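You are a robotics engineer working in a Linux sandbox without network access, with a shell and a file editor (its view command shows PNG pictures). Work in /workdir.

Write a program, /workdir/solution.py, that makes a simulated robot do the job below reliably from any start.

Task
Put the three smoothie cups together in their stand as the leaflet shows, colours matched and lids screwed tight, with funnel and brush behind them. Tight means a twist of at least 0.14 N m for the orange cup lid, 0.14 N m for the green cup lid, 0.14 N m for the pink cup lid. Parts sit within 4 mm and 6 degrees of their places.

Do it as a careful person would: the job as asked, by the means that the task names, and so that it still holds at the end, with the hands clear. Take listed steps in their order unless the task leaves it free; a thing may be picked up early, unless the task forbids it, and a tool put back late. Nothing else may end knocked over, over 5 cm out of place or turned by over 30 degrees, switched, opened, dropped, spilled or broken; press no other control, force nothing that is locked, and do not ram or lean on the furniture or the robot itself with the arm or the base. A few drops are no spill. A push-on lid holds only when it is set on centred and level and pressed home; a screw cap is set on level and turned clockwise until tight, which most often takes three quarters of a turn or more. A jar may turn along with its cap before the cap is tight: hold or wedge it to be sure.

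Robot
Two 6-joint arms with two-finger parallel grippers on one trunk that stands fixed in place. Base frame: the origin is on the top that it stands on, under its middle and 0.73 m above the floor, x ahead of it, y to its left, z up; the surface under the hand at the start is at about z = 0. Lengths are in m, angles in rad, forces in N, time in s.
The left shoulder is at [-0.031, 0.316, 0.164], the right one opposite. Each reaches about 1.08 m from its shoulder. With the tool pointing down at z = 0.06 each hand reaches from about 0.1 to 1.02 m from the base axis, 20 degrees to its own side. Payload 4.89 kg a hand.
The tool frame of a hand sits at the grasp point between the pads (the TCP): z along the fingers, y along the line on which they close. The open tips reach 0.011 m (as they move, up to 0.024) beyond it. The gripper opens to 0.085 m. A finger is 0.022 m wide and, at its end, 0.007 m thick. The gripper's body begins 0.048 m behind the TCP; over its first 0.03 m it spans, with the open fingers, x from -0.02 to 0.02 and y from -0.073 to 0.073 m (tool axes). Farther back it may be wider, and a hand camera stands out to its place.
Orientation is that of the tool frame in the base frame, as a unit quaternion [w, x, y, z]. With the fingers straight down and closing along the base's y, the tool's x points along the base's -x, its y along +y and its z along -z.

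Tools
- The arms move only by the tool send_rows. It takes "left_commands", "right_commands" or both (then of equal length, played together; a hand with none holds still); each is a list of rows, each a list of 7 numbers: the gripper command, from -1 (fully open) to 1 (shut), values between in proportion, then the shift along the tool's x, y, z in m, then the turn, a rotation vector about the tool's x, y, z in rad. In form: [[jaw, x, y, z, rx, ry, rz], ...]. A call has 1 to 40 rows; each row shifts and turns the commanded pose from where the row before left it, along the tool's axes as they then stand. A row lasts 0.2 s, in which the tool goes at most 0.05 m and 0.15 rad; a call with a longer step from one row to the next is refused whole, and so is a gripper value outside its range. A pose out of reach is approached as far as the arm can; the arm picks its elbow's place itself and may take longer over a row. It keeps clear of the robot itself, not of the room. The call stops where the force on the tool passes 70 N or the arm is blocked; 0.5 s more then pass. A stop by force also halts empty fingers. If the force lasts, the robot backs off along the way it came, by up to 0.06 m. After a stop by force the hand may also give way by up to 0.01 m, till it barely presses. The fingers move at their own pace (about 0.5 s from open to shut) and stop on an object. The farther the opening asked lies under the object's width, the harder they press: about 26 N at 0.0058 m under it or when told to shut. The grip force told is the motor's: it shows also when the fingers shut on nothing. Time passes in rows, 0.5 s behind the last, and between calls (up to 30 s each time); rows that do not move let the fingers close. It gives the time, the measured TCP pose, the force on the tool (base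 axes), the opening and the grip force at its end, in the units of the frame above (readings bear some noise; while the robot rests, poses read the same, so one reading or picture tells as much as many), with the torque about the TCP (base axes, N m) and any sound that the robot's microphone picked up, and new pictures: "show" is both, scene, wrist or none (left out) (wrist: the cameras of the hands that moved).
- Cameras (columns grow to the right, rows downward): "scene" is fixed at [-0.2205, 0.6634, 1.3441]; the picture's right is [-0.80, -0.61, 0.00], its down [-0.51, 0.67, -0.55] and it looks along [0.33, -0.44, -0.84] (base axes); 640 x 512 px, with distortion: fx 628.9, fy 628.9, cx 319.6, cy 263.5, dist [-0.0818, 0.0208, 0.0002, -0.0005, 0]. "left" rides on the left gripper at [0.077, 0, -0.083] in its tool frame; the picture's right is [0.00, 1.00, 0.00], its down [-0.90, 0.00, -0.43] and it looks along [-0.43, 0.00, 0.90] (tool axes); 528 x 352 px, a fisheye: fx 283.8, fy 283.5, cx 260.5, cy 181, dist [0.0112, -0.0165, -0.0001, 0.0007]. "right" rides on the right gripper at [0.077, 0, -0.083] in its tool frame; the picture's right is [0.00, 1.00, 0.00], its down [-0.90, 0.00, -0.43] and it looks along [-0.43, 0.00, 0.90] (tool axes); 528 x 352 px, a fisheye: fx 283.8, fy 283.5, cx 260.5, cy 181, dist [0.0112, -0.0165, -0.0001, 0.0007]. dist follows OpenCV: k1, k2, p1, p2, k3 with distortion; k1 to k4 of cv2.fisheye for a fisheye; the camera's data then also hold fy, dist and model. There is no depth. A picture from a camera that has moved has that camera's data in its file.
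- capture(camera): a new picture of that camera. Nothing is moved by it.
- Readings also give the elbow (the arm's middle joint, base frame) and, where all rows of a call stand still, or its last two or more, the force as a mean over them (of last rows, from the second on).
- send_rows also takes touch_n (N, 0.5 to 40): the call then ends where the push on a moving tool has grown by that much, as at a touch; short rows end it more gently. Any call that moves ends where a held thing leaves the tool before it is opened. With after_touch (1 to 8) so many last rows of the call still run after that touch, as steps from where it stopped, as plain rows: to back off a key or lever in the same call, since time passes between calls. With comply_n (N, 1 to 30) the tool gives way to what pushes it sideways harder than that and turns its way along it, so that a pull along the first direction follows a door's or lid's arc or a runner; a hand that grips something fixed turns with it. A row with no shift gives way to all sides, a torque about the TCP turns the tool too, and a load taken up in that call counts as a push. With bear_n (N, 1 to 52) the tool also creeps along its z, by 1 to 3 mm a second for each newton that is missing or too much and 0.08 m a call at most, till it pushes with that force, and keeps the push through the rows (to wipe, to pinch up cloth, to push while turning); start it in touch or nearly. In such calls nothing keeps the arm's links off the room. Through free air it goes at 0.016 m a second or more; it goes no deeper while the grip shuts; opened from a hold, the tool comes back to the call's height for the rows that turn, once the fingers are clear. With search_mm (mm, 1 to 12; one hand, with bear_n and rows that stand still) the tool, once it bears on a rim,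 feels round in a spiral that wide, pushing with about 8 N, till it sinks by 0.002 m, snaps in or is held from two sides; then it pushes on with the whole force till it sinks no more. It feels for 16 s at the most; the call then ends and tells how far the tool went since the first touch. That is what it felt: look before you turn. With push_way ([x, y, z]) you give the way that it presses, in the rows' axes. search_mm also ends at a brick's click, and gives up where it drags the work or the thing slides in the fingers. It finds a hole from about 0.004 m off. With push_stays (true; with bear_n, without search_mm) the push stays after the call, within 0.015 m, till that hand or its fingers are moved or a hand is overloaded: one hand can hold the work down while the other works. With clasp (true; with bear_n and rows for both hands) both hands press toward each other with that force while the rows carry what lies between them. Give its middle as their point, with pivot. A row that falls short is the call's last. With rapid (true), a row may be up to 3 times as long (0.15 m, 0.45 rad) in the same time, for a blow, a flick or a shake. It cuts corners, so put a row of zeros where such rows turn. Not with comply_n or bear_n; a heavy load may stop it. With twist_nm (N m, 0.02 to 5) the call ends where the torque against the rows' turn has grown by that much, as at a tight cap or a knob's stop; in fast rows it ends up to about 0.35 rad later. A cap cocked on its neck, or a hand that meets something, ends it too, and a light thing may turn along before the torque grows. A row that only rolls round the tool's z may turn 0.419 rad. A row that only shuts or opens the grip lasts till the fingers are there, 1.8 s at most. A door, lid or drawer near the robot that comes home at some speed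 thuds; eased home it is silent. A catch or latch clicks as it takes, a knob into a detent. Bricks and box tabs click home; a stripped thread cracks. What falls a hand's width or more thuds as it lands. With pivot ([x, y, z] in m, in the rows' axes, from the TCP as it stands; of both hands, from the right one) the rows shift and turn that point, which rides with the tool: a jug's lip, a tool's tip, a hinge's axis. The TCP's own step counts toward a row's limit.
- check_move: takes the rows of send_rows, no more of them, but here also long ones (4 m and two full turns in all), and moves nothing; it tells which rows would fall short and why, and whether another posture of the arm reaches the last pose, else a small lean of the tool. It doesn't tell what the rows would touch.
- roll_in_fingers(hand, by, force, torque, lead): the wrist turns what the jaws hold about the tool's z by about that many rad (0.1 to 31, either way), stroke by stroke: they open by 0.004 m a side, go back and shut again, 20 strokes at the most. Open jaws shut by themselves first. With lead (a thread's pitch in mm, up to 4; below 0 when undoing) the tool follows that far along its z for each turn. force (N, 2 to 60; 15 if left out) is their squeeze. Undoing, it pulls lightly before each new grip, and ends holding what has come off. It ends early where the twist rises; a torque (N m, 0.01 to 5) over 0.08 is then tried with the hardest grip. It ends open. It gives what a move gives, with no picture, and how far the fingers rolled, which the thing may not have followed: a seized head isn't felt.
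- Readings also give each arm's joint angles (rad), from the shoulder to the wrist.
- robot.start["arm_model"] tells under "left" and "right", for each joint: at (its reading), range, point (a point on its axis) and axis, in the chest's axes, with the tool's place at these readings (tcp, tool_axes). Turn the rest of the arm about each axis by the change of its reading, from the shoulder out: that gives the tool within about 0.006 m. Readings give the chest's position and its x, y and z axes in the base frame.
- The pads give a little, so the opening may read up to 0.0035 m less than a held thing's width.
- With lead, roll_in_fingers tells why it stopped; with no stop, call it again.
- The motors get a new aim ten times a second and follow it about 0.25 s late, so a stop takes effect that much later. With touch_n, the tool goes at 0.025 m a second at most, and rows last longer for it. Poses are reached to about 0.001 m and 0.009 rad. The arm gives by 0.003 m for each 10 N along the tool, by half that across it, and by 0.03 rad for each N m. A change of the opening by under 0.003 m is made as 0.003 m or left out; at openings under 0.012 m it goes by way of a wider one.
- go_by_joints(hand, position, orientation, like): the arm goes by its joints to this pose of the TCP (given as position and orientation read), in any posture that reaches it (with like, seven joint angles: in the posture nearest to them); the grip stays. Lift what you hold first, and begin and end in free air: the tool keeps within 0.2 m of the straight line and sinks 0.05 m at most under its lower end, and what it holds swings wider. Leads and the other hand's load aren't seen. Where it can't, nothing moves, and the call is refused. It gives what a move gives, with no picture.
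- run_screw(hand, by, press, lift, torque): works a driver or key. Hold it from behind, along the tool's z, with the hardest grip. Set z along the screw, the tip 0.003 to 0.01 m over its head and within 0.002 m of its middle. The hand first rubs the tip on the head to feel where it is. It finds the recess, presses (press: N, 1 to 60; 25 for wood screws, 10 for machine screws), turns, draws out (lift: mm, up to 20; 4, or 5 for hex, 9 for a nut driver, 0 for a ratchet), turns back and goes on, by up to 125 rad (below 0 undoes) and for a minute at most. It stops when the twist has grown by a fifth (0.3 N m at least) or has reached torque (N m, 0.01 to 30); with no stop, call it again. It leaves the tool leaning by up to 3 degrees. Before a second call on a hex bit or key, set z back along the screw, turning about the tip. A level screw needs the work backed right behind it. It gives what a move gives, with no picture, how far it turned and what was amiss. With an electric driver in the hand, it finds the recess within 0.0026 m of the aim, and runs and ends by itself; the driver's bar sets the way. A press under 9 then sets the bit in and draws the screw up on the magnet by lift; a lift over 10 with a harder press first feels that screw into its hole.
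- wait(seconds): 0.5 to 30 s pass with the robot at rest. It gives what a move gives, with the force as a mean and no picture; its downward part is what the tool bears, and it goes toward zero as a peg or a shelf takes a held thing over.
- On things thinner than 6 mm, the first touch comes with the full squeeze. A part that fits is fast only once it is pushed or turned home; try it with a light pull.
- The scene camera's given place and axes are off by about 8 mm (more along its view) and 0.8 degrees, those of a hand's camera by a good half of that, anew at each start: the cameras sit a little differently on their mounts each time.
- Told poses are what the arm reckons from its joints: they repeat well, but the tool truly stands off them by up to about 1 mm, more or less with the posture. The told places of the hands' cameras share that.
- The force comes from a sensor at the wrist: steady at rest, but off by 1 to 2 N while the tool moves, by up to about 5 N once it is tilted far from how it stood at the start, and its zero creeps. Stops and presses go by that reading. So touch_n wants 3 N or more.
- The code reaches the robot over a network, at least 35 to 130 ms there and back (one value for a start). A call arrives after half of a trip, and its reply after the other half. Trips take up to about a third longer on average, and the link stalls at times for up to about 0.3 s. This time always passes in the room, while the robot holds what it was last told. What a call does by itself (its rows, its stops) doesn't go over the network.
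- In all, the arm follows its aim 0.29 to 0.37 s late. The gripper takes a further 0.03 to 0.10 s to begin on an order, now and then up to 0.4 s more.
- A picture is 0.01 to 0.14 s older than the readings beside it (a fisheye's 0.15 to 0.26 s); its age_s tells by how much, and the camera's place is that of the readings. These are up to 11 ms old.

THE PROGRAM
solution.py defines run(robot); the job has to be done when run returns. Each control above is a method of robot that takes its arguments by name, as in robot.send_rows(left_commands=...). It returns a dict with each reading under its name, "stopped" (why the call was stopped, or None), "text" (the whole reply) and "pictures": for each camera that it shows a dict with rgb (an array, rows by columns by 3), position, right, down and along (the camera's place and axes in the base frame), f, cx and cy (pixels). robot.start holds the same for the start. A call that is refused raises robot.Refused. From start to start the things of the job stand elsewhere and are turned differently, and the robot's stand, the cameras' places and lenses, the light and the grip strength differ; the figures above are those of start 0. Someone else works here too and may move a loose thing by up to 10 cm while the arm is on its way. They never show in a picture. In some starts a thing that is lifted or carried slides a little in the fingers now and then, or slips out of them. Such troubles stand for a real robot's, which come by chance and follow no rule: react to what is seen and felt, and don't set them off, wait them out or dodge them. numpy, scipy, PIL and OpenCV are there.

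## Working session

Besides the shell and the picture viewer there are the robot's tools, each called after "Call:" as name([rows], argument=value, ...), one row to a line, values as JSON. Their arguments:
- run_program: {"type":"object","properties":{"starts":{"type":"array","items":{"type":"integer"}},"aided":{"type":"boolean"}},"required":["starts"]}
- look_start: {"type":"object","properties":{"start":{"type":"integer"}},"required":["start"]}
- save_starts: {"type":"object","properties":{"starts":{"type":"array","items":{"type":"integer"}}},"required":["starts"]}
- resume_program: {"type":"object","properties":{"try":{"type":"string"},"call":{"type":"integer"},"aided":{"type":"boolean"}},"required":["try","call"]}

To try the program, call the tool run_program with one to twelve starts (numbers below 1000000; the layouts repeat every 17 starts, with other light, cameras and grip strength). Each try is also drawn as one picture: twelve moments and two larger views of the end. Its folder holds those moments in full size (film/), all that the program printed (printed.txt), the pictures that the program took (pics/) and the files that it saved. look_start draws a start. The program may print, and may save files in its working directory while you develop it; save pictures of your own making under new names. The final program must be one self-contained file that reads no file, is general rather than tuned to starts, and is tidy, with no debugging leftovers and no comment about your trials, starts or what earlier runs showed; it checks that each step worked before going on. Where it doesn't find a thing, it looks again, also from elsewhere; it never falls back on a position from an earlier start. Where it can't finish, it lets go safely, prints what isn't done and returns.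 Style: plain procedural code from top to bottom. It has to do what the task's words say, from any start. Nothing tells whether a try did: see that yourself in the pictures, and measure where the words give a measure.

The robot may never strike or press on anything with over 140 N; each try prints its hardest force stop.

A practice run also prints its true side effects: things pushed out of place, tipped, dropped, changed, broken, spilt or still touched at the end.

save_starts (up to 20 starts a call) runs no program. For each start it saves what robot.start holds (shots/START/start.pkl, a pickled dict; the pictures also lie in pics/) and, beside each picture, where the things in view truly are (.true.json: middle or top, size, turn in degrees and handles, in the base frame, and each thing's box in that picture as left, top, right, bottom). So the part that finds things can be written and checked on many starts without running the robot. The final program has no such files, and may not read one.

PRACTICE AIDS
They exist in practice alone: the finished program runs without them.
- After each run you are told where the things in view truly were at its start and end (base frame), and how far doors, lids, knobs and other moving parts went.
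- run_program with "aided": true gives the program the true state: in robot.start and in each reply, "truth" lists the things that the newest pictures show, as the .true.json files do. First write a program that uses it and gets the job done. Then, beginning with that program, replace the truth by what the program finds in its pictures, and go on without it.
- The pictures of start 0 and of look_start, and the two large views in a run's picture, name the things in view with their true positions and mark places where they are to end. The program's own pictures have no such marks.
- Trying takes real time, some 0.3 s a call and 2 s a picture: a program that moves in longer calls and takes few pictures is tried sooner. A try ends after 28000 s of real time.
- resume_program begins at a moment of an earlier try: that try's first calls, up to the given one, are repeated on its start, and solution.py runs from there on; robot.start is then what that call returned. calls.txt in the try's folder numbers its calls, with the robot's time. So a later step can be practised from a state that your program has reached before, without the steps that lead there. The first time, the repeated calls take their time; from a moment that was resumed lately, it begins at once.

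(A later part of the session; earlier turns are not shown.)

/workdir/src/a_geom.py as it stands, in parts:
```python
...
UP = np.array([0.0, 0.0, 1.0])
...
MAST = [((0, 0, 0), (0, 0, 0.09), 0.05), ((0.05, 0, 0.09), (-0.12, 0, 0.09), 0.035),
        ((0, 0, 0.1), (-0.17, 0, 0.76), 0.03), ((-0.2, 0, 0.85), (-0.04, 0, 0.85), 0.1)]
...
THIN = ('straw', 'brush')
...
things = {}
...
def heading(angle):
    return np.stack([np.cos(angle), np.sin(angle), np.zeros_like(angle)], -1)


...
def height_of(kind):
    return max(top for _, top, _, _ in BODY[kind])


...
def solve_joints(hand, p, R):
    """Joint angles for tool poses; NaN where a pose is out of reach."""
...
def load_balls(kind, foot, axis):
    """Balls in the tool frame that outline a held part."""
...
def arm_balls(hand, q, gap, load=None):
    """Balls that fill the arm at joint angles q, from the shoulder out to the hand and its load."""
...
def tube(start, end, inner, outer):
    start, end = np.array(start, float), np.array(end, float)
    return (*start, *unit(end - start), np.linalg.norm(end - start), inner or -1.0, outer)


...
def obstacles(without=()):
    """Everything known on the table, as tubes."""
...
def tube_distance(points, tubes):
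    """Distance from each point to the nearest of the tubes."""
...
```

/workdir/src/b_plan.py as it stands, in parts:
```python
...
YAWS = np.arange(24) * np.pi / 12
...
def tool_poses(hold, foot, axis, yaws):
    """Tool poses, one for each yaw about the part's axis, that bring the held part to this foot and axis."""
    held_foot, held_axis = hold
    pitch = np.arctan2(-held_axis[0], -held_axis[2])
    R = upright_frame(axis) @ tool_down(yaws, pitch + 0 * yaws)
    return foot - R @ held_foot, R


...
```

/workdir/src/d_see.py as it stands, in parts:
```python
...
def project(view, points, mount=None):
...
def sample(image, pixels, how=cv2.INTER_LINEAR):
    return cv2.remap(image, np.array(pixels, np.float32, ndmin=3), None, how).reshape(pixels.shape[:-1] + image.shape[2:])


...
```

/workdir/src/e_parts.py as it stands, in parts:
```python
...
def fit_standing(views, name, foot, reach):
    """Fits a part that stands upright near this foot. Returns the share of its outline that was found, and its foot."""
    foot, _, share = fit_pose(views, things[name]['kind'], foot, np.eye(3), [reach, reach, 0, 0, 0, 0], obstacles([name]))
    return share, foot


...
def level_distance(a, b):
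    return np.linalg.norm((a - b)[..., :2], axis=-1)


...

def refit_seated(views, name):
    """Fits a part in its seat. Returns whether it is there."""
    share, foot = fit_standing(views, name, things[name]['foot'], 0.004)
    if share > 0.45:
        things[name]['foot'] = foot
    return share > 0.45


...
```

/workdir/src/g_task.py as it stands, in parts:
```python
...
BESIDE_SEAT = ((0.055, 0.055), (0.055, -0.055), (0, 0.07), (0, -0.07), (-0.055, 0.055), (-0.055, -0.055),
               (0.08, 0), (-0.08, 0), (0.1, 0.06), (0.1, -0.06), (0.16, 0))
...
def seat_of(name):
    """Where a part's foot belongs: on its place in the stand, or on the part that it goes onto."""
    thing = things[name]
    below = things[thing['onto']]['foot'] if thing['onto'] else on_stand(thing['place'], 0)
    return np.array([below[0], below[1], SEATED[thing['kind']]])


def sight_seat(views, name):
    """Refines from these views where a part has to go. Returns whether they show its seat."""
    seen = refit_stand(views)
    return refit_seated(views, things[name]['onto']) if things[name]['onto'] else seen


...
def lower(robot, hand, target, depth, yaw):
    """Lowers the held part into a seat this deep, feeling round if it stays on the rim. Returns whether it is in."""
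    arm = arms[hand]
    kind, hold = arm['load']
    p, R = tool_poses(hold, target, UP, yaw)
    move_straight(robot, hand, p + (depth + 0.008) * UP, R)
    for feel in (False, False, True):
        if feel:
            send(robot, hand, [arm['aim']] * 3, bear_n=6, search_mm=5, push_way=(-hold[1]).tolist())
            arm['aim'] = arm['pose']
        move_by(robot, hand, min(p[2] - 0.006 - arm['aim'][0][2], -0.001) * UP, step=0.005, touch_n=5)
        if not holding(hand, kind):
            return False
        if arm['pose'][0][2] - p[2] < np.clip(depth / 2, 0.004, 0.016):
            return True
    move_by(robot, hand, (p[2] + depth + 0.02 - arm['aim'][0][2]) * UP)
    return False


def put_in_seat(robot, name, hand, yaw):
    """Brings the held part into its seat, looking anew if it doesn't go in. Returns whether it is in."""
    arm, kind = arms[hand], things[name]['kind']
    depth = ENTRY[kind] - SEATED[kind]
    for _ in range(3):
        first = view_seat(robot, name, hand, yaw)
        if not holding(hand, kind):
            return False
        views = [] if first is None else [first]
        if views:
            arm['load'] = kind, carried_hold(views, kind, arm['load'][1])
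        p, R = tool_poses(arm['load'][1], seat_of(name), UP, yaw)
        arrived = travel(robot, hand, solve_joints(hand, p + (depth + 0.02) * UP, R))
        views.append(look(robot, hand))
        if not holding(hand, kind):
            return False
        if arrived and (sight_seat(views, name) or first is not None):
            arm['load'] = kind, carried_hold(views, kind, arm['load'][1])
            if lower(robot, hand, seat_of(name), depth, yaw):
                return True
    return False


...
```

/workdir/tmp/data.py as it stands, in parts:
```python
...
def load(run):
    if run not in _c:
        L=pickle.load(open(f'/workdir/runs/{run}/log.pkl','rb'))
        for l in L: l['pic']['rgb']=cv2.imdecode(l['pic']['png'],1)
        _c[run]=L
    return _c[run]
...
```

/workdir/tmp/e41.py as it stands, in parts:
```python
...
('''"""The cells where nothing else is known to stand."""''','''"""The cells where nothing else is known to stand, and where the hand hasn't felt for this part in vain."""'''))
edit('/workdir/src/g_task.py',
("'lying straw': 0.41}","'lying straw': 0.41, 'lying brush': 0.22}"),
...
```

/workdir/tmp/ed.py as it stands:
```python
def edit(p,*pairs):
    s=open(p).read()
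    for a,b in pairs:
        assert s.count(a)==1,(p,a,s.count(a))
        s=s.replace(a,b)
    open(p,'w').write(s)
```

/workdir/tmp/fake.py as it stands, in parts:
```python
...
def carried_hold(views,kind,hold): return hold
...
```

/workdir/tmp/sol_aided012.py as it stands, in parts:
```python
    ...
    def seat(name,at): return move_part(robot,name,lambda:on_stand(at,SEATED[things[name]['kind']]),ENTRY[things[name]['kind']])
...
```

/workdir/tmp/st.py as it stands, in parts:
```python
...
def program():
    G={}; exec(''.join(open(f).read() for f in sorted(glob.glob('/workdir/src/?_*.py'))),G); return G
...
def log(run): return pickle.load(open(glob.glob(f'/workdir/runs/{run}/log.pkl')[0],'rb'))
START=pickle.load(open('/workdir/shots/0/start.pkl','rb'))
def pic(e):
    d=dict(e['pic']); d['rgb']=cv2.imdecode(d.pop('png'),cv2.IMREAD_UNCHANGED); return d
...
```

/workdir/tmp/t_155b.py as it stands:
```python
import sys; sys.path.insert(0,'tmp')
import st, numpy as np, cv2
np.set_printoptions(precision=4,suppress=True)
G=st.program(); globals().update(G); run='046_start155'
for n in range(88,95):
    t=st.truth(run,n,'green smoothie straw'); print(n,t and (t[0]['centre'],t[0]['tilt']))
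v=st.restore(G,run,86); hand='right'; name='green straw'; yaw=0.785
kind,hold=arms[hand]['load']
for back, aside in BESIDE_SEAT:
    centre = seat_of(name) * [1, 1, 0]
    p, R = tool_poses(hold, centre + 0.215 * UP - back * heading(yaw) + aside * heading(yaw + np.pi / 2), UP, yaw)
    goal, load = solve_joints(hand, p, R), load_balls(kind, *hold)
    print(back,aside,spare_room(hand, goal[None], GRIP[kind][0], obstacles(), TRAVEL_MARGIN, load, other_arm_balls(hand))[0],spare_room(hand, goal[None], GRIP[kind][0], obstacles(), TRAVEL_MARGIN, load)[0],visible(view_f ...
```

```bash
cd /workdir && grep -n "def spare_room" -B22 -A34 src/a_geom.py | cut -d- -f2- ; grep -n "def solve_joints" -A26 src/a_geom.py | cut -d- -f2-
```

```text
    along = points @ tubes[:, 3:6].T - np.sum(tubes[:, :3] * tubes[:, 3:6], 1)
    square = np.sum(points ** 2, -1)[..., None] - 2 * points @ tubes[:, :3].T + np.sum(tubes[:, :3] ** 2, 1)
    radial = np.sqrt(np.maximum(square - along ** 2, 0))
    a = np.maximum(-along, along - tubes[:, 6])
    r = np.maximum(radial - tubes[:, 8], tubes[:, 7] - radial)
    return (np.hypot(np.maximum(a, 0), np.maximum(r, 0)) + np.minimum(np.maximum(a, r), 0)).min(-1)


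def ball_distance(centres, radii, others, other_radii):
    """The narrowest gap between two sets of balls."""
    square = (np.sum(centres ** 2, -1)[..., None] + np.sum(others ** 2, -1)[..., None, :]
              - 2 * centres @ np.swapaxes(others, -1, -2))
    return (np.sqrt(np.maximum(square, 0)) - radii[:, None] - other_radii).min((-1, -2))


def leaflet_distance(points):
    """Distance to the wedge that the leaning leaflet fills."""
    x, y, half_width = scene['leaflet']
    face = (x - points[..., 0]) * 0.89 + points[..., 2] * 0.45
    return np.maximum(np.maximum(face, points[..., 2] - 0.268), np.abs(points[..., 1] - y) - half_width)


245:def spare_room(hand, q, gap, tubes, margin, load=None, other_arm=None):
    """Room left beyond the safety margins for each row of joint angles; below zero is too close."""
    valid = np.all((q > JOINT_LOW) & (q < JOINT_HIGH), -1) & (q[..., 0] > arms[hand]['least_pan'])
    room = np.full(valid.shape, -1.0)
    if not valid.any():
        return room
    centres, radii = arm_balls(hand, q[valid], gap, load)
    limb = np.arange(len(radii)) < LIMB_BALLS
    x, z = centres[..., 0], centres[..., 2]
    free = np.minimum(tube_distance(centres, tubes), leaflet_distance(centres)) - np.where(limb, 0.006, margin)
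    free = np.minimum(free, np.minimum(WALL_X - x, np.maximum(SHELF_X - x, SHELF_Z - z)) - 0.015)
    free = np.minimum(free, z - np.where(limb, 0, scene['floor']) - margin + 0.002)
    mast = [tube(a, b, 0, r) for a, b, r in MAST]
    columns = [tube(arm['base'] * [1, 1, 0], arm['base'] + 0.06 * UP, 0, 0.066) for arm in arms.values()]
    free = np.minimum(free, tube_distance(centres, mast) - 0.03) - radii
    outer, outer_radii = centres[:, WRIST_BALLS:], radii[WRIST_BALLS:]
    own = np.minimum(ball_distance(outer, outer_radii, centres[:, :UPPER_ARM_BALLS], radii[:UPPER_ARM_BALLS]) - 0.013,
                     (tube_distance(outer, columns) - outer_radii).min(-1) - 0.041)
    free = np.minimum(free.min(-1), own)
    if other_arm is not None:
        free = np.minimum(free, ball_distance(centres, radii, *other_arm) - ARM_MARGIN)
    room[valid] = free
    return room
90:def solve_joints(hand, p, R):
    """Joint angles for tool poses; NaN where a pose is out of reach."""
    side, z = SIDE[hand], R[..., 2]
    wrist = p - HAND_LENGTH * z - arms[hand]['base']
    with np.errstate(invalid='ignore', divide='ignore'):
        pan = np.arctan2(wrist[..., 1], wrist[..., 0])
        pan = pan - side * np.arcsin(WRIST_SIDE / np.hypot(wrist[..., 0], wrist[..., 1]))
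        ahead = heading(pan)
        inward = side * np.cross(UP, ahead)
        link = unit(side * np.cross(z, inward))
        end = wrist - WRIST_LINK * link
        out, up = np.sum(end * ahead, -1), end[..., 2]
        elbow = np.arccos((out ** 2 + up ** 2 - UPPER_ARM ** 2 - FOREARM ** 2) / (2 * UPPER_ARM * FOREARM))
        lift = np.arctan2(out, up) - np.arctan2(FOREARM * np.sin(elbow), UPPER_ARM + FOREARM * np.cos(elbow))
        droop = np.arctan2(-link[..., 2], np.sum(link * ahead, -1))
        roll = np.arctan2(np.sum(np.cross(-link, R[..., 0]) * z, -1), -np.sum(link * R[..., 0], -1))
        return np.stack([side * pan, lift, elbow, lift + elbow - droop,
                         np.arccos(np.sum(z * inward, -1)), side * roll], -1)


def arm_frames(hand, q):
    """Tool pose, and the points and directions along the arm, for joint angles q."""
    side = SIDE[hand]
    ahead = heading(side * q[..., 0])
    inward = side * np.cross(UP, ahead)
    lift, bend, flex, swing, roll = (q[..., i, None] for i in range(1, 6))
    elbow = arms[hand]['base'] + UPPER_ARM * (np.sin(lift) * ahead + np.cos(lift) * UP)
```

```bash
cd /workdir && cat >> tmp/t_155b.py <<'E'
print(MAST)
for back, aside in BESIDE_SEAT:
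    centre = seat_of(name) * [1, 1, 0]
    p, R = tool_poses(hold, centre + 0.215 * UP - back * heading(yaw) + aside * heading(yaw + np.pi / 2), UP, yaw)
    q=solve_joints(hand,p,R); c,r=arm_balls(hand,q[None],0.011,load_balls(kind,*hold))
    d=tube_distance(c,[tube(a,b,0,rr) for a,b,rr in MAST])-0.03-r
    d2=tube_distance(c,obstacles())-r-0.014
    print(back,aside,q,'mast',d.min().round(4),d.argmin(),'things',d2.min().round(4),d2.argmin(),len(r))
E
python3 tmp/t_155b.py | tail -12; grep -n "def load_balls" -A12 src/a_geom.py; grep -n "def obstacles" -A22 src/a_geom.py; grep -n "^BODY" -A14 src/a_geom.py;  grep -n "def look_at" -A28 src/f_move.py
```

```text
[((0, 0, 0), (0, 0, 0.09), 0.05), ((0.05, 0, 0.09), (-0.12, 0, 0.09), 0.035), ((0, 0, 0.1), (-0.17, 0, 0.76), 0.03), ((-0.2, 0, 0.85), (-0.04, 0, 0.85), 0.1)]
0.055 0.055 [ 0.998  -0.0193  1.4458  1.1398  1.5097  0.2042] mast 0.1021 71 things 0.063 71 85
0.055 -0.055 [ 0.7563 -0.1185  1.536   1.1246  1.5791 -0.0275] mast 0.1685 0 things 0.041 71 85
0 0.07 [1.0037 0.1177 1.3015 1.1328 1.5081 0.2097] mast 0.1296 71 things 0.0461 71 85
0 -0.07 [ 0.7288  0.0028  1.4225  1.1327  1.587  -0.0539] mast 0.1658 0 things 0.0305 71 85
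-0.055 0.055 [0.958  0.2285 1.1692 1.1088 1.5211 0.1658] mast 0.1458 13 things 0.0062 71 85
-0.055 -0.055 [ 0.7621  0.1433  1.2706  1.121   1.5774 -0.0219] mast 0.16 9 things 0.046 71 85
0.08 0 [ 0.8863 -0.1317  1.5477  1.1245  1.5416  0.097 ] mast 0.1258 71 things 0.0522 71 85
-0.08 0 [0.8586 0.2408 1.1528 1.1014 1.5495 0.0705] mast 0.1455 11 things 0.0408 71 85
0.1 0.06 [ 1.0311 -0.1089  1.5296  1.1361  1.5004  0.236 ] mast 0.0786 71 things 0.0924 71 85
0.1 -0.06 [ 0.7401 -0.2276  1.6245  1.1042  1.5838 -0.043 ] mast 0.1669 0 things 0.042 71 85
0.16 0 [ 0.9095 -0.3091  1.6826  1.0827  1.5349  0.1192] mast 0.1129 67 things 0.0867 71 85
156:def load_balls(kind, foot, axis):
157-    """Balls in the tool frame that outline a held part."""
158-    frame, balls = upright_frame(axis), []
159-    for low, high, _, radius in BODY[kind]:
160-        if radius < 0.012:
161-            centres = np.arange(low + 0.005, high, 0.012)[:, None] * UP
162-        else:
163-            rim = heading(np.arange(10) * np.pi / 5) * (radius - 0.006)
164-            centres = np.vstack([rim + z * UP for z in np.arange(low + 0.006, max(high, 0.007), 0.025)])
165-        balls += [(*(foot + frame @ c), 0.008) for c in centres]
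166-    return np.array(balls)
167-
168-
207:def obstacles(without=()):
208-    """Everything known on the table, as tubes."""
209-    tubes = [piece for thing in things.values() if 'holder' in thing for piece in part_tubes('holder', thing['holder'])]
210-    if 'stand' in scene and 'stand' not in without:
211-        tubes += stand_tubes(scene['stand'])
212-    for name, thing in things.items():
213-        if name not in without and thing['foot'] is not None:
214-            tubes += part_tubes(thing['kind'], thing['foot'], thing['axis'])
215-    return tubes
216-
217-
218-def tube_distance(points, tubes):
219-    """Distance from each point to the nearest of the tubes."""
220-    if not tubes:
221-        return np.ones(points.shape[:-1])
222-    tubes = np.array(tubes)
223-    along = points @ tubes[:, 3:6].T - np.sum(tubes[:, :3] * tubes[:, 3:6], 1)
224-    square = np.sum(points ** 2, -1)[..., None] - 2 * points @ tubes[:, :3].T + np.sum(tubes[:, :3] ** 2, 1)
225-    radial = np.sqrt(np.maximum(square - along ** 2, 0))
226-    a = np.maximum(-along, along - tubes[:, 6])
227-    r = np.maximum(radial - tubes[:, 8], tubes[:, 7] - radial)
228-    return (np.hypot(np.maximum(a, 0), np.maximum(r, 0)) + np.minimum(np.maximum(a, r), 0)).min(-1)
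229-
27:BODY = {'cup': [(0.048, 0.115, 0.03, 0.033), (0, 0.048, 0, 0.029)],
28-        'grid': [(0, 0.004, 0, 0.0285), (0, 0.032, 0, 0.011)],
29-        'lid': [(0, 0.016, 0, 0.037), (0, 0.038, 0, 0.0216)],
30-        'funnel': [(0.03, 0.054, 0.024, 0.029), (0, 0.03, 0, 0.02)],
31-        'straw': [(0, 0.172, 0, 0.0055)],
32-        'brush': [(0, 0.09, 0, 0.0058), (0.114, 0.154, 0, 0.005)],
33-        'holder': [(0, 0.045, 0.0063, 0.011), (0, 0.003, 0.0063, 0.016)]}
34:BODY['lying cup'] = BODY['cup']
35:BODY['lying funnel'] = [(0, 0.054, 0, 0.016), (0.029, 0.054, 0, 0.02), (0.038, 0.054, 0, 0.0245), (0.047, 0.054, 0, 0.0288)]
36-THIN = ('straw', 'brush')
37-# How a part is held: its width there, and how far above its foot the fingertips stay.
38-GRIP = {'cup': (0.066, 0.092), 'grid': (0.022, 0.014), 'lid': (0.043, 0.019),
39-        'funnel': (0.058, 0.038), 'straw': (0.011, 0.143), 'brush': (0.0115, 0.058)}
40-# Height of a part's foot where it enters its seat, and where it rests in it.
41-ENTRY = {'cup': 0.041, 'grid': 0.13, 'lid': 0.13, 'funnel': 0.042, 'straw': 0.156, 'brush': 0.051}
42-SEATED = {'cup': 0.015, 'grid': 0.107, 'lid': 0.123, 'funnel': 0.015, 'straw': 0.021, 'brush': 0.015}
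43-# Places on the stand (along it, toward its back).
44-RINGS = ((0.09, -0.017), (0.0, -0.017), (-0.09, -0.017))
45-PEG, SOCKET = (0.045, 0.053), (-0.045, 0.053)
46-
47-arms = {}
48-things = {}
49-scene = {}
96:def look_at(robot, point, distance, hands=HANDS, yaw=None):
97-    """A view of this point from above, near this yaw if one is given, in a list; an empty list if there is none."""
98-    options, tubes = [], obstacles()
99-    for hand in hands:
100-        low, high = pan_range(hand, tubes, joints_now(hand)[0])
101-        for pitch in (-0.45, -0.2, 0.05, -0.7):
102-            for more in (0, 0.05, 0.1):
103-                R = tool_down(YAWS, pitch + 0 * YAWS)
104-                p = point - R @ (CAMERA_AT + (distance + more) * CAMERA_AXES[:, 2])
105-                q = solve_joints(hand, p, R)
106-                cost = 0.1 * np.abs(q - joints_now(hand)).sum(1) + 5 * more + np.linalg.norm(point - arms[hand]['base'])
107-                cost += abs(pitch + 0.3) + (0 if yaw is None else 2 - 2 * np.cos(YAWS - yaw))
108-                clear = (spare_room(hand, q, OPEN, tubes, TRAVEL_MARGIN) > 0) & (q[:, 0] > low) & (q[:, 0] < high)
109-                options += [(cost[i], hand, p[i], R[i]) for i in np.flatnonzero(clear)]
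110-    around = point + 0.03 * heading(YAWS[::4])
111-    for _, hand, p, R in sorted(options, key=lambda option: option[0])[:25]:
112-        if visible(view_from(hand, p, R), around, ()).all() and (views := look_from(robot, hand, p, R)):
113-            return views
114-    return []
```

```bash
cd /workdir && cat > tmp/t_st1.py <<'E'
import sys,glob,os; sys.path.insert(0,'tmp')
import st, numpy as np, cv2, pickle
from scipy.spatial.transform import Rotation
np.set_printoptions(precision=4,suppress=True,linewidth=200)
G=st.program()
runs=[os.path.basename(os.path.dirname(p)) for p in sorted(glob.glob('runs/0[34]*/log.pkl'))]
out=[]
for run in runs:
    L=st.log(run)
    for n,e in enumerate(L):
        if e['load'] and e['load'][0]=='straw' and e['truth']:
            name=[s for s in e['tag'].split('/') if 'straw' in s][-1].split(' ',1)[1]
            t=[t for t in e['truth'] if t['name']==name.replace(' ',' smoothie ')]
            if t: out.append((run,n,'view_seat' in e['tag'],name,t[0]))
print(len(runs),len(out),sum(o[2] for o in out))
keep={}
for run,n,b,name,t in out:
    e=st.log(run)[n]; keep[run,n]=(b,name,t,e,[x['pic'] for h in ('left','right') for x in [[x for x in st.log(run) if x['hand']==h][0]]])
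pickle.dump(keep,open('tmp/straw_views.pkl','wb'))
E
python3 tmp/t_st1.py; ls -la tmp/straw_views.pkl; grep -h "fit straw share" runs/0[34]*/trace.txt | awk '{print int($4*20)/20}' | sort -n | uniq -c | tr '\n' ';'; sed -n 1,54p src/e_parts.py
```

```text
50 213 101
      2 0.05;      1 0.15;      1 0.2;      1 0.25;      2 0.35;      6 0.4;      9 0.45;      9 0.5;     12 0.55;     16 0.6;     20 0.65;     27 0.7;     27 0.75;     27 0.8;     29 0.85;     25 0.9;      8 0.95;      1 1;

# ---------------------------------------------------------------- the parts

TABLE = np.array([[0, 0.58], [-0.7, 0.82]])
SHADES = COLOURS + ('white',)
# Where a part shows its colour: (height, inner radius, outer radius).
PATCHES = {'cup': [(0.02, 0, 0.028), (0.06, 0, 0.03), (0.11, 0, 0.032)],
           'lid': [(0.01, 0, 0.036), (0.03, 0, 0.036)],
           'straw': [(0.06, 0, 0.005), (0.11, 0, 0.005), (0.16, 0, 0.005)],
           'brush': [(0.12, 0, 0.005), (0.135, 0, 0.005), (0.15, 0, 0.005)],
           'funnel': [(0.054, 0.025, 0.03)], 'grid': [(0.004, 0, 0.029), (0.004, 0.022, 0.029)]}


def colour_map(views, points):
    """The colour shares at these points, weighted toward the views that see them steeply and from near by."""
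    total, weights = 0, 1
    for view in views:
        pixels, ray = project(view, points), camera_of(view)[0] - points
        weight = (in_sight(view, points, pixels) * np.maximum(ray[..., 2], 0) ** 2 / np.sum(ray ** 2, -1) ** 2.5)[..., None]
        total, weights = total + weight * sample(view['colours'], pixels), weights + weight
    return total / weights


def ring_mean(layer, inner, outer):
    distance = np.linalg.norm(np.mgrid[-25:26, -25:26], axis=0) * CELL
    ring = (distance >= inner) & (distance <= outer)
    return cv2.filter2D(layer, -1, ring / ring.sum())


def part_map(views, cells, name):
    """For each cell, how well the colours in the views fit this part standing upright there."""
    scores = []
    for z, inner, outer in PATCHES[things[name]['kind']]:
        layer = colour_map(views, cells + z * UP)[..., SHADES.index(things[name]['colour'])]
        scores.append(ring_mean(layer, inner, outer) - ring_mean(layer, outer + 0.004, outer + 0.012))
    return (np.mean(scores, 0) + np.min(scores, 0)) / 2


def vacant(cells, name):
    """The cells where nothing else is known to stand."""
    free = (leaflet_distance(cells) > 0.01) & (tube_distance(cells, stand_tubes(scene['stand'])) > 0)
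    for other, thing in things.items():
        if other != name and thing['foot'] is not None:
            free &= level_distance(cells, thing['foot']) > 0.04
    return free


def best_views(views, point, count):
    """The views that show this point from nearest by."""
    views = [view for view in views if visible(view, point[None], ())[0]]
    return sorted(views, key=lambda view: np.linalg.norm(camera_of(view)[0] - point))[:count]

Traceback (most recent call last):
  File "/workdir/tmp/t_st1.py", line 18, in <module>
    e=st.log(run)[n]; keep[run,n]=(b,name,t,e,[x['pic'] for h in ('left','right') for x in [[x for x in st.log(run) if x['hand']==h][0]]])
                                                                                            ~~~~~~~~~~~~~~~~~~~~~~~~~~~~~~~~~~~~~~~~^^^
IndexError: list index out of range
ls: cannot access 'tmp/straw_views.pkl': No such file or directory
```

```bash
cd /workdir && cat >> tmp/st.py <<'E'
def restore_entry(G,e):
    A=G['arms']
    for i,h in enumerate(('left','right')):
        pose=e['pose'] if e['hand']==h else e['other']
        A[h]=dict(base=np.array(START['chest position'])+START['arm_model'][h]['point'][0],lens=pic(e),mount=e['mounts'][i],gap=e['opening'] if e['hand']==h else 0.06,opening=e['opening'] if e['hand']==h else 0.06,load=e['load'] if e['hand']==h else None,pose=pose,aim=pose,least_pan=-np.pi)
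    G['things'].clear(); G['things'].update(copy.deepcopy(e['things'])); G['scene'].clear(); G['scene'].update(copy.deepcopy(e['scene']))
    return G['make_view'](e['hand'],pic(e))
E
cat > tmp/t_st1.py <<'E'
import sys,glob,os; sys.path.insert(0,'tmp')
import st, numpy as np, cv2, pickle
runs=[os.path.basename(os.path.dirname(p)) for p in sorted(glob.glob('runs/0[34]*/log.pkl'))]
held,seated={},{}
for run in runs:
    for n,e in enumerate(st.log(run)):
        if not e['truth']: continue
        if e['load'] and e['load'][0]=='straw':
            name=[s for s in e['tag'].split('/') if 'straw' in s][-1].split(' ',1)[1]
            t=[t for t in e['truth'] if t['name']==name.replace(' ',' smoothie ')]
            if t: held[run,n]=('view_seat' in e['tag'],name,t[0],e)
        elif not e['load'] and all(e['things'][c+' lid']['seated'] for c in ('orange','green','pink')) and ('take' not in e['tag']):
            seated[run,n]=e
print(len(runs),len(held),len(seated))
pickle.dump(held,open('tmp/straw_views.pkl','wb')); pickle.dump(seated,open('tmp/seated_views.pkl','wb'))
E
python3 tmp/t_st1.py
cat > tmp/t_st2.py <<'E'
import sys; sys.path.insert(0,'tmp')
import st, numpy as np, cv2, pickle
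from scipy.spatial.transform import Rotation
np.set_printoptions(precision=1,suppress=True,linewidth=200)
G=st.program(); H=pickle.load(open('tmp/straw_views.pkl','rb'))
res={}
for (run,n),(beside,name,t,e) in H.items():
    if not beside: continue
    v=st.restore_entry(G,e); h=e['load'][1]
    true=v['R'].T@(np.array(t['centre'])-v['p'])
    pivot=((G['finger_reach'](0.011)-0.011)*G['UP']-h[0])@h[1]; P=h[0]+pivot*h[1]
    for a in (0,0.03,-0.03,0.07,-0.07,0.14,-0.14):
        Q=Rotation.from_rotvec([0,a,0]).as_matrix(); h0=(P+Q@(h[0]-P),Q@h[1])
        r=G['carried_hold']([v],'straw',h0)
        res.setdefault(a,[]).append(((r[0]+0.086*r[1]-true)[0]*2200,run,n,name))
for a,r in res.items():
    x=np.array([i[0] for i in r]); print(a,len(x),'foot err mm: mean %.1f'%x.mean(),'pct',np.percentile(np.abs(x),[50,80,90,100]),'>4:',(np.abs(x)>4).sum())
E
OMP_NUM_THREADS=1 python3 tmp/t_st2.py
```

```text
50 213 373
0 101 foot err mm: mean -1.3 pct [ 1.4  2.1  2.7 15.2] >4: 3
0.03 101 foot err mm: mean -0.4 pct [ 1.1  2.1  3.3 17.3] >4: 8
-0.03 101 foot err mm: mean -2.3 pct [ 1.9  3.5  5.  15.1] >4: 19
0.07 101 foot err mm: mean -0.5 pct [ 1.6  2.6  6.1 13.7] >4: 12
-0.07 101 foot err mm: mean -3.6 pct [ 2.2  7.8 10.4 15.5] >4: 24
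0.14 101 foot err mm: mean -0.2 pct [ 1.3  2.6  3.1 21.9] >4: 9
-0.14 101 foot err mm: mean -2.5 pct [ 1.2  2.8  7.5 24.2] >4: 13
```

```bash
cd /workdir && grep -ho "rim:[a-z ]*" /dev/null runs/0[34]*/printed.txt | sort | uniq -c; grep -ho "slid:\(straw\|brush\):[^|]*" runs/0[234]*/printed.txt | sort | uniq -c; grep -n "def colour_shares" -A16 src/*.py | cut -d- -f3-; grep -n "def sample" -A8 src/*.py | cut -d- -f3-
cat > tmp/t_st3.py <<'E'
import sys; sys.path.insert(0,'tmp')
import st, numpy as np, cv2, pickle
from scipy.spatial.transform import Rotation
np.set_printoptions(precision=1,suppress=True,linewidth=200)
G=st.program(); H=pickle.load(open('tmp/straw_views.pkl','rb')); UP=G['UP']
def end_of(view,colour,hold):
    pivot=((G['finger_reach'](0.011)-0.011)*UP-hold[0])@hold[1]; P=hold[0]+pivot*hold[1]
    turns=Rotation.from_rotvec(np.arange(-0.25,0.25,0.002)[:,None]*[0,1,0]).as_matrix()
    rim=hold[0]+0.0055*G['unit'](np.cross(hold[1],[0,1,0]))
    pts=view['p']+(P+turns@(rim-P))@view['R'].T
    s=G['sample'](view['colours'],G['project'](view,pts))[:,G['SHADES'].index(colour)]
    i=np.argmax(np.cumsum(s-0.5))
    return (P+turns[i]@(hold[0]-P),turns[i]@hold[1]),s,i
res=[]; ims=[]
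for (run,n),(beside,name,t,e) in H.items():
    if not beside: continue
    v=st.restore_entry(G,e); h=e['load'][1]
    true=v['R'].T@(np.array(t['centre'])-v['p'])
    r,s,i=end_of(v,name.split()[0],h); r2=G['carried_hold']([v],'straw',h)
    err=lambda r:(r[0]+0.086*r[1]-true)[0]*2200
    res.append((err(r),err(r2),err(h),name.split()[0],run,n))
    if abs(err(r))>4 or abs(err(r2))>4:
        print(run,n,name,'colour %.1f edge %.1f prior %.1f'%res[-1][:3],t['tilt'],s[::12]); ims.append(cv2.resize(st.pic(e)['rgb'][130:290,190:330,::-1],None,fx=1.5,fy=1.5))
for c in ('orange','green','pink'):
    x=np.array([r[:3] for r in res if r[3]==c]); print(c,len(x),'median',np.median(x,0),'mad',np.median(np.abs(x-np.median(x,0)),0))
ims=ims[:12]; ims+=[0*ims[0]]*(-len(ims)%6)
cv2.imwrite('tmp/a.png',np.vstack([np.hstack(ims[i:i+6]) for i in range(0,len(ims),6)]))
E
OMP_NUM_THREADS=1 python3 tmp/t_st3.py | tail -30
```

```text
      1 rim: orange cup 
      1 rim: pink cup 
      1 rim:brush 
      1 rim:green straw 
      1 rim:orange lid 
      1 rim:orange straw 
      1 slid:brush:[-1, 0, 2] 
      1 slid:straw:[-2, 0, 2]
      1 slid:straw:[-8, 0, 11] 
      1 slid:straw:[0, 0, -2] 
      1 slid:straw:[2, 0, 1]
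      1 slid:straw:[2, 0, 1] 
      1 slid:straw:[2, 1, 1] 
      1 slid:straw:[3, 0, 1]
      1 slid:straw:[3, 0, 1] 
      1 slid:straw:[4, 0, 1] 
src/d_see.py:31:def colour_shares(image):
    """How orange, green, pink and white each pixel is, from 0 to 1."""
    red, blue = (np.log((image[..., i] + 8) / (image[..., 1] + 8)) for i in (0, 2))
    light = image.mean(-1) / np.median(image)
    return np.stack([ramp(red, 0.33, 0.5) * ramp(blue, 0, -0.2), ramp(red, -0.05, -0.25) * ramp(blue, -0.1, -0.3),
                     ramp(red, 0.25, 0.45) * ramp(blue, 0, 0.15),
                     ramp(np.hypot(red, blue), 0.24, 0.12) * ramp(light, 0.7, 1.1)], -1).astype(np.float32)


def camera_of(view, mount=None):
    """The camera's place and axes; mount is how far it sits off its nominal place on the hand."""
    mount = arms[view['hand']]['mount'] if mount is None else mount
    axes = view['R'] @ CAMERA_AXES
    return view['p'] + view['R'] @ CAMERA_AT + axes @ mount[:3], axes @ Rotation.from_rotvec(mount[3:]).as_matrix()


def project(view, points, mount=None):
src/d_see.py:57:def sample(image, pixels, how=cv2.INTER_LINEAR):
    return cv2.remap(image, np.array(pixels, np.float32, ndmin=3), None, how).reshape(pixels.shape[:-1] + image.shape[2:])


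def arm_depth(view):
    """For each pixel, how far the camera sees before an arm is in the way."""
    place, axes = camera_of(view)
    lens = arms[view['hand']]['lens']
    depth = np.zeros(lens['rgb'].shape[:2], np.float32)
030_start129 86 green straw colour -10.6 edge -3.1 prior -2.9 0 [1.  1.  1.  1.  1.  1.  1.  0.9 0.6 0.2 0.  0.  0.  0.  0.  0.  0.  0.  0.  0.  0. ]
030_start129 91 pink straw colour -5.5 edge -3.2 prior -3.1 0 [1.  1.  1.  1.  1.  1.  1.  1.  1.  1.  0.2 0.  0.  0.  0.  0.  0.  0.  0.  0.  0. ]
030_start132 87 green straw colour -4.1 edge -0.1 prior 0.5 0 [1.  1.  1.  1.  1.  1.  1.  1.  0.8 0.5 0.  0.  0.  0.  0.  0.  0.  0.  0.  0.  0. ]
030_start136 87 green straw colour -6.2 edge -2.1 prior -1.1 1 [1.  1.  1.  1.  1.  1.  1.  1.  0.7 0.5 0.  0.  0.  0.  0.  0.  0.  0.  0.  0.  0. ]
034_start140 91 green straw colour -10.8 edge -1.5 prior -1.5 0 [1.  1.  1.  1.  1.  1.  1.  0.7 0.5 0.1 0.  0.  0.  0.  0.  0.  0.  0.  0.  0.  0. ]
034_start141 86 green straw colour -13.9 edge -2.1 prior -0.7 0 [1.  1.  1.  1.  1.  0.9 0.7 0.5 0.3 0.  0.  0.  0.  0.  0.  0.  0.  0.  0.  0.  0. ]
034_start144 87 green straw colour -13.6 edge -1.6 prior -1.0 1 [1.  1.  1.  1.  1.  0.9 0.6 0.5 0.4 0.3 0.  0.  0.  0.  0.  0.  0.  0.  0.  0.  0. ]
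034_start144 92 pink straw colour -4.0 edge -2.5 prior -1.9 0 [1.  1.  1.  1.  1.  1.  1.  1.  1.  1.  0.1 0.  0.  0.  0.  0.  0.  0.  0.  0.  0. ]
034_start145 96 green straw colour -8.0 edge -1.9 prior -2.3 1 [1.  1.  1.  1.  1.  1.  1.  1.  0.7 0.5 0.  0.  0.  0.  0.  0.  0.  0.  0.  0.  0. ]
034_start146 96 green straw colour -15.6 edge -2.9 prior -2.9 1 [1.  1.  1.  1.  1.  1.  0.8 0.5 0.3 0.1 0.  0.  0.  0.  0.  0.  0.  0.  0.  0.  0. ]
034_start147 87 green straw colour -5.5 edge -1.2 prior -0.7 0 [1.  1.  1.  1.  1.  1.  1.  0.9 0.7 0.5 0.1 0.  0.  0.  0.  0.  0.  0.  0.  0.  0. ]
034_start149 83 orange straw colour -4.2 edge -2.0 prior -1.8 0 [1.  1.  1.  1.  1.  1.  1.  1.  1.  0.8 0.2 0.  0.  0.  0.  0.  0.  0.  0.  0.  0. ]
034_start149 93 pink straw colour -4.6 edge -3.4 prior -2.7 1 [1.  1.  1.  1.  1.  1.  1.  1.  1.  1.  0.4 0.  0.  0.  0.  0.  0.  0.  0.  0.  0. ]
034_start150 93 orange straw colour -5.1 edge -3.2 prior -2.7 1 [1.  1.  1.  1.  1.  1.  1.  1.  1.  0.8 0.3 0.  0.  0.  0.  0.  0.  0.  0.  0.  0. ]
038_start140 14 orange straw colour -5.1 edge -4.5 prior -4.5 179 [1.  1.  1.  1.  1.  1.  1.  1.  1.  1.  0.8 0.  0.  0.  0.  0.  0.  0.  0.  0.  0. ]
039_start140 5 orange straw colour -10.5 edge -10.9 prior -2.3 0 [1. 1. 1. 1. 1. 1. 1. 0. 0. 0. 0. 0. 0. 0. 0. 0. 0. 0. 0. 0. 0.]
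039_start140 7 orange straw colour -13.2 edge -15.2 prior -13.2 8 [1. 1. 1. 1. 1. 1. 1. 1. 1. 1. 1. 0. 0. 0. 0. 0. 0. 0. 0. 0. 0.]
046_start1003 87 green straw colour -4.0 edge -1.4 prior -1.0 1 [1.  1.  1.  1.  1.  1.  1.  1.  0.9 0.7 0.1 0.  0.  0.  0.  0.  0.  0.  0.  0.  0. ]
046_start152 89 green straw colour -4.7 edge -1.8 prior -0.8 0 [1.  1.  1.  1.  1.  1.  1.  1.  0.9 0.7 0.  0.  0.  0.  0.  0.  0.  0.  0.  0.  0. ]
046_start153 88 green straw colour -10.4 edge -0.1 prior 0.0 0 [1.  1.  1.  1.  1.  1.  1.  0.7 0.4 0.  0.  0.  0.  0.  0.  0.  0.  0.  0.  0.  0. ]
046_start157 97 pink straw colour -4.3 edge -2.3 prior -2.4 0 [1.  1.  1.  1.  1.  1.  1.  1.  1.  1.  0.5 0.  0.  0.  0.  0.  0.  0.  0.  0.  0. ]
046_start158 90 green straw colour -10.5 edge 2.4 prior 3.3 0 [1.  1.  1.  1.  1.  1.  0.7 0.4 0.2 0.1 0.  0.  0.  0.  0.  0.  0.  0.  0.  0.  0. ]
046_start159 87 green straw colour -8.7 edge -0.7 prior -0.5 0 [1.  1.  1.  1.  1.  1.  1.  0.9 0.6 0.2 0.  0.  0.  0.  0.  0.  0.  0.  0.  0.  0. ]
orange 37 median [-1.9 -1.4 -0.9] mad [1.3 1.  1.1]
green 30 median [-3.9 -0.8 -0.4] mad [1.6 0.7 0.6]
pink 34 median [-2.8 -1.4 -0.9] mad [0.7 0.8 0.7]
```

```bash
cd /workdir && cat > tmp/t_st4.py <<'E'
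import sys; sys.path.insert(0,'tmp')
import st, numpy as np, cv2, pickle
np.set_printoptions(precision=2,suppress=True,linewidth=200)
G=st.program(); S=pickle.load(open('tmp/seated_views.pkl','rb')); UP=G['UP']; T=G['things']
rows=[]
for (run,n),e in S.items():
    v=st.restore_entry(G,e)
    if not G['refit_stand']([v]): continue
    for c in ('orange','green','pink'):
        name=c+' straw'; lid=T[c+' lid']['foot']; foot=np.array([lid[0],lid[1],0.021])
        if not G['visible'](v,foot[None]+0.172*UP,())[0] or np.linalg.norm(G['camera_of'](v)[0]-foot-0.172*UP)>0.36: continue
        t=[t for t in e['truth'] if t['name']==c+' smoothie straw']
        pos=bool(t) and np.linalg.norm(np.array(t[0]['centre'])-foot-0.086*UP)<0.01
        old=dict(T[name]); T[name].update(foot=foot,axis=UP)
        share,f=G['fit_standing']([v],name,foot,0.004)
        px=G['project'](v,f+0.172*UP+np.vstack([0.002*G['heading'](G['YAWS'][::4]),0.0048*G['heading'](G['YAWS'][::4]),0.009*G['heading'](G['YAWS'][::4])]))
        b=G['sample'](v['image'],px).mean(-1).reshape(3,6).mean(1)
        rows.append((pos,share,np.linalg.norm(f-foot)*1000,b[0]/b[2],b[0]/np.median(v['image']),c,run,n,e['tag'].split('/')[-1])); T[name]=old
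pickle.dump(rows,open('tmp/rows.pkl','wb'))
for pos in (True,False):
    x=np.array([r[1:5] for r in rows if r[0]==pos]); print(pos,len(x)); print(np.percentile(x,[0,1,5,25,50,75,95,99,100],axis=0).T)
    print('pass now',(x[:,0]>0.45).mean(),'with shift',((x[:,0]>0.45)&(x[:,1]<3)).mean(),'dark',(x[:,2]<0.62).mean())
E
OMP_NUM_THREADS=1 python3 tmp/t_st4.py
```

```text
True 248
[[0.   0.11 0.49 0.63 0.77 0.86 0.95 0.98 1.  ]
 [0.   0.08 0.18 0.46 0.73 1.   1.53 2.49 5.62]
 [0.09 0.09 0.12 0.19 0.25 0.32 0.63 0.75 1.02]
 [0.06 0.07 0.09 0.16 0.25 0.32 0.64 0.73 0.79]]
pass now 0.967741935483871 with shift 0.9637096774193549 dark 0.9435483870967742
False 387
[[0.05 0.11 0.14 0.24 0.3  0.4  0.54 0.68 0.78]
 [0.06 0.11 0.4  1.03 3.41 5.04 6.76 7.24 9.19]
 [0.4  0.44 0.5  0.75 0.91 1.05 1.26 1.5  1.95]
 [0.32 0.35 0.43 0.67 0.88 1.25 1.6  1.74 2.35]]
pass now 0.12661498708010335 with shift 0.028423772609819122 dark 0.13178294573643412
```

```bash
cd /workdir && python3 - <<'E'
import pickle,numpy as np
rows=pickle.load(open('tmp/rows.pkl','rb'))
for r in rows:
    if not r[0] and r[1]>0.45 and r[2]<3: print('FP %.2f %.1f %.2f %.2f'%r[1:5],*r[5:])
for r in rows:
    if r[0] and (r[1]<=0.45 or r[2]>=3 or r[3]>0.8): print('FN %.2f %.1f %.2f %.2f'%r[1:5],*r[5:])
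E
```

```text
FP 0.55 2.0 1.12 0.94 green 030_start131 78 screw_lid pink lid
FP 0.62 2.7 1.18 1.49 pink 034_start140 81 screw_lid pink lid
FP 0.53 1.3 0.97 0.67 green 034_start150 86 seat_part pink lid
FP 0.49 2.0 0.81 0.57 pink 036_start140 2 
FP 0.54 2.0 1.36 1.42 pink 036_start140 3 look_at
FP 0.52 2.8 0.82 0.58 pink 038_start140 2 
FP 0.55 2.9 0.81 0.58 pink 039_start140 2 
FP 0.78 2.1 1.21 1.75 pink 046_start153 78 screw_lid pink lid
FP 0.46 2.4 0.77 0.93 pink 046_start154 77 screw_lid pink lid
FP 0.71 1.7 1.00 1.33 pink 046_start160 86 screw_lid pink lid
FP 0.52 2.9 0.51 0.87 pink 046_start161 79 screw_lid pink lid
FN 0.14 1.1 0.63 0.32 orange 030_start136 94 seat_part pink straw
FN 0.32 1.2 0.63 0.42 orange 034_start141 93 seat_part pink straw
FN 0.43 0.4 0.78 0.68 pink 034_start146 104 look_at
FN 0.60 3.1 0.27 0.30 pink 034_start146 107 look_at
FN 0.18 2.8 0.65 0.44 orange 046_start1003 94 seat_part pink straw
FN 0.09 5.6 0.68 0.39 orange 046_start153 95 seat_part pink straw
FN 0.00 0.0 1.02 0.32 orange 046_start154 94 seat_part pink straw
FN 0.03 0.1 1.01 0.36 orange 046_start156 92 seat_part pink straw
FN 0.44 0.9 0.32 0.25 green 046_start161 97 look_at
```

```bash
cd /workdir && export OMP_NUM_THREADS=1; echo before; (python3 tmp/fake.py 2 | tail -1) & (python3 tmp/fake.py 3 | tail -1); wait
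cat > tmp/e42.py <<'E'
import sys; sys.path.insert(0,'tmp')
from ed import edit
edit('src/e_parts.py',('''def refit_seated(views, name):
    """Fits a part in its seat. Returns whether it is there."""
    share, foot = fit_standing(views, name, things[name]['foot'], 0.004)
    if share > 0.45:
        things[name]['foot'] = foot
    return share > 0.45
''','''def bore_shows(view, foot):
    """Whether the view shows the dark bore at the top of a straw that stands here."""
    rings = foot + height_of('straw') * UP + np.array([0.002, 0.009])[:, None, None] * heading(YAWS)
    inside, around = sample(view['image'], project(view, rings)).mean((1, 2))
    return inside < 0.72 * around


def refit_seated(views, name):
    """Fits a part in its seat. Returns whether it is there."""
    thing = things[name]
    share, foot = fit_standing(views, name, thing['foot'], 0.004)
    there = share > 0.45
    if thing['kind'] == 'straw':  # An empty lid has edges much like a straw's.
        there = there and level_distance(foot, thing['foot']) < 0.003 and bore_shows(views[-1], foot)
    if there:
        thing['foot'] = foot
    return there
'''))
edit('src/g_task.py',('''    for back, aside in BESIDE_SEAT:
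        centre = seat_of(name) * [1, 1, 0]
        p, R = tool_poses(hold, centre + 0.215 * UP - back''','''    for height, (back, aside) in product((0.215, 0.18), BESIDE_SEAT):
        centre = seat_of(name) * [1, 1, 0]
        p, R = tool_poses(hold, centre + height * UP - back'''),
('''        if arrived and (sight_seat(views, name) or first is not None):
            arm['load'] = kind, carried_hold(views, kind, arm['load'][1])
''','''        if arrived and (sight_seat(views, name) or first is not None):
            if first is not None or kind not in THIN:  # Right over its hole, a thin part's end can't be told from it.
                arm['load'] = kind, carried_hold(views, kind, arm['load'][1])
'''),
('''        if arm['pose'][0][2] - p[2] < np.clip(depth / 2, 0.004, 0.016):
            return True
''','''        if level_distance(arm['pose'][0], p) > 0.01:
            break
        if arm['pose'][0][2] - p[2] < np.clip(depth / 2, 0.004, 0.016):
            return True
'''))
E
python3 tmp/e42.py; echo after; (python3 tmp/fake.py 2 | tail -1) & (python3 tmp/fake.py 3 | tail -1); wait; cat tmp/fake.py | head -70
```

```text
before
2 15s survey views 12 OK t 545 calls 362 views 88 view_seat@put_in_seat green straw 
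3 15s survey views 12 OK t 551 calls 363 views 88 view_seat@put_in_seat green straw 
after
2 15s survey views 12 OK t 549 calls 365 views 89  
3 15s survey views 12 OK t 554 calls 366 views 89  
import sys,time,pickle,io,contextlib; sys.path.insert(0,'/workdir/tmp')
import glob
src=''.join(open(f).read() for f in sorted(glob.glob('/workdir/src/?_*.py')))
from lay import LAY
import copy
STUB='''
FAKE=True
def foot_of(t): return np.array([*t['centre'][:2],t['foot_top_z'][0]])
def kind_of(t): return ([c for c in ('tray','stand','leaflet','hopper','grid','lid','funnel','brush','straw','cup') if c in t['name']])[0]
def make_view(hand,picture): return view_from(hand,*arms[hand]['pose'])
def calibrate(views):
    t=[t for t in WORLD if kind_of(t)=='stand'][0]; scene['stand']=np.array([*t['centre'][:2],np.radians(t['yaw']+90)]); return 0.8
def find_leaflet(views):
    t=[t for t in WORLD if kind_of(t)=='leaflet']
    scene['leaflet']=(t[0]['centre'][0]-0.105,t[0]['centre'][1],0.225) if t else LEAF
def find_part(views,name,centre,radius):
    th=things[name]
    for t in WORLD:
        f=foot_of(t)
        if kind_of(t)==th['kind'] and (th['colour']=='white' or th['colour'] in t['name']) and np.linalg.norm((f-centre)[:2] if len(centre)>2 else f[:2]-centre)<radius and vacant(f[None],name)[0]:
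            top=f+height_of(th['kind'])*UP
            if any(unit(camera_of(v)[0]-f)[2]>0.8 for v in best_views(views,top,20)): return 0.5,f
            if radius<0.02 and best_views(views,top,20): return 0.5,f
            if best_views(views,top,20): return 0.15,f
    return 0,None
def find_lying_cup(views,name,centre,radius): return 0,None,UP
def find_lying_funnel(views,name,centre,radius): return 0,None,UP
def find_lying_straw(views,name,centre,radius): return 0,None,UP
def fit_holder(views,name): return things[name]['foot']
def gripped_hold(view,name): return view['R'].T@(things[name]['foot']-view['p']),view['R'].T@UP
def carried_hold(views,kind,hold): return hold
def refit_stand(views): return True
def refit_seated(views,name): return True
def ring_colours(views): return list(COLOURS)
'''
def one(s,edit=None):
    G={}; exec(src,G); exec(STUB,G); np=G['np']; Rotation=G['Rotation']
    exec("def sight_lid(view,name):\n    things[name]['foot']=things[name]['foot']*[1,1,0]+[0,0,0.118]; return True",G)
    exec(open('/workdir/tmp/trace.py').read(),G); G['LEAF']={1:(.441,.096,.225),6:(.492,.181,.225),7:(.503,.213,.225),8:(.502,.104,.225),9:(.44,.156,.225),10:(.488,.182,.225),11:(.501,.205,.225),12:(.494,.134,.225)}.get(s,(.49,.1,.225))
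    class Robot:
        def __init__(S):
            S.start=pickle.load(open(f'/workdir/shots/{s}/start.pkl','rb')); S.T=G['WORLD']=copy.deepcopy(list(LAY[s].values())); S.P={}; S.gap={}; S.held={}; S.rows=0; S.calls=0
            if edit: edit(S.T)
            for h in ('left','right'):
                w,x,y,z=S.start[h+'_orientation']; S.P[h]=(np.array(S.start[h+'_position']),Rotation.from_quat([x,y,z,w]).as_matrix()); S.gap[h]=0.085; S.held[h]=None
        def reply(S,stop=None,pic=None):
            r={'stopped':stop,'text':'','clock':S.rows*0.2+S.calls*0.6,'pictures':{}}; S.calls+=1
            if pic: r['pictures'][pic]={'rgb':np.zeros((2,2,3),np.uint8)}
            for h in S.P:
                x,y,z,w=Rotation.from_matrix(S.P[h][1]).as_quat(); r.update({h+'_position':S.P[h][0].round(4).tolist(),h+'_orientation':[w,x,y,z],h+'_finger_gap':S.gap[h],h+'_force':[0,0,max(0,(S.held[h][3]-S.P[h][0][2])/0.0003) if S.held[h] and S.held[h][2] else 0]})
            return r
        def capture(S,camera): return S.reply(pic=camera)
        def send_rows(S,show=None,touch_n=None,twist_nm=None,**k):
            h='left' if 'left_commands' in k else 'right'; rows=k[h+'_commands']; assert 0<len(rows)<=40
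            for r in rows[:1 if twist_nm else 40]:
                assert np.linalg.norm(r[1:4])<=0.05 and np.linalg.norm(r[4:])<=0.15,r
                p,R=S.P[h]; S.P[h]=(p+R@r[1:4],R@Rotation.from_rotvec(r[4:]).as_matrix()); S.rows+=1
            if touch_n==8: touch_n=None
            if touch_n: S.P[h]=(S.P[h][0]+[0,0,0.006],S.P[h][1])
            p,R=S.P[h]; g=0.085*(1-rows[-1][0])/2
            if g==0 and S.held[h] is None:
                t=min([t for t in S.T if G['kind_of'](t) in G['GRIP']],key=lambda t:np.linalg.norm(np.array([*t['centre'][:2],t['foot_top_z'][1]-(0.07 if 'brush' in t['name'] else 0)])-p))
                kind=G['kind_of'](t)
                S.held[h]=(t,R.T@(np.array(t['centre'])-p),t['foot_top_z'][0]>0.1 and kind=='lid',p[2]); S.gap[h]=G['GRIP'][kind][0]
            if S.held[h] and not S.held[h][2]:
                t,c,_,_=S.held[h]; c=p+R@c; dz=c[2]-t['centre'][2]; t['centre']=list(c); t['foot_top_z']=[z+dz for z in t['foot_top_z']]
            if g>0: S.held[h]=None; S.gap[h]=g
            return S.reply('touch' if touch_n or twist_nm else None)
    robot=Robot(); out=io.StringIO(); t0=time.time()
    with contextlib.redirect_stdout(out): G['run'](robot)
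```

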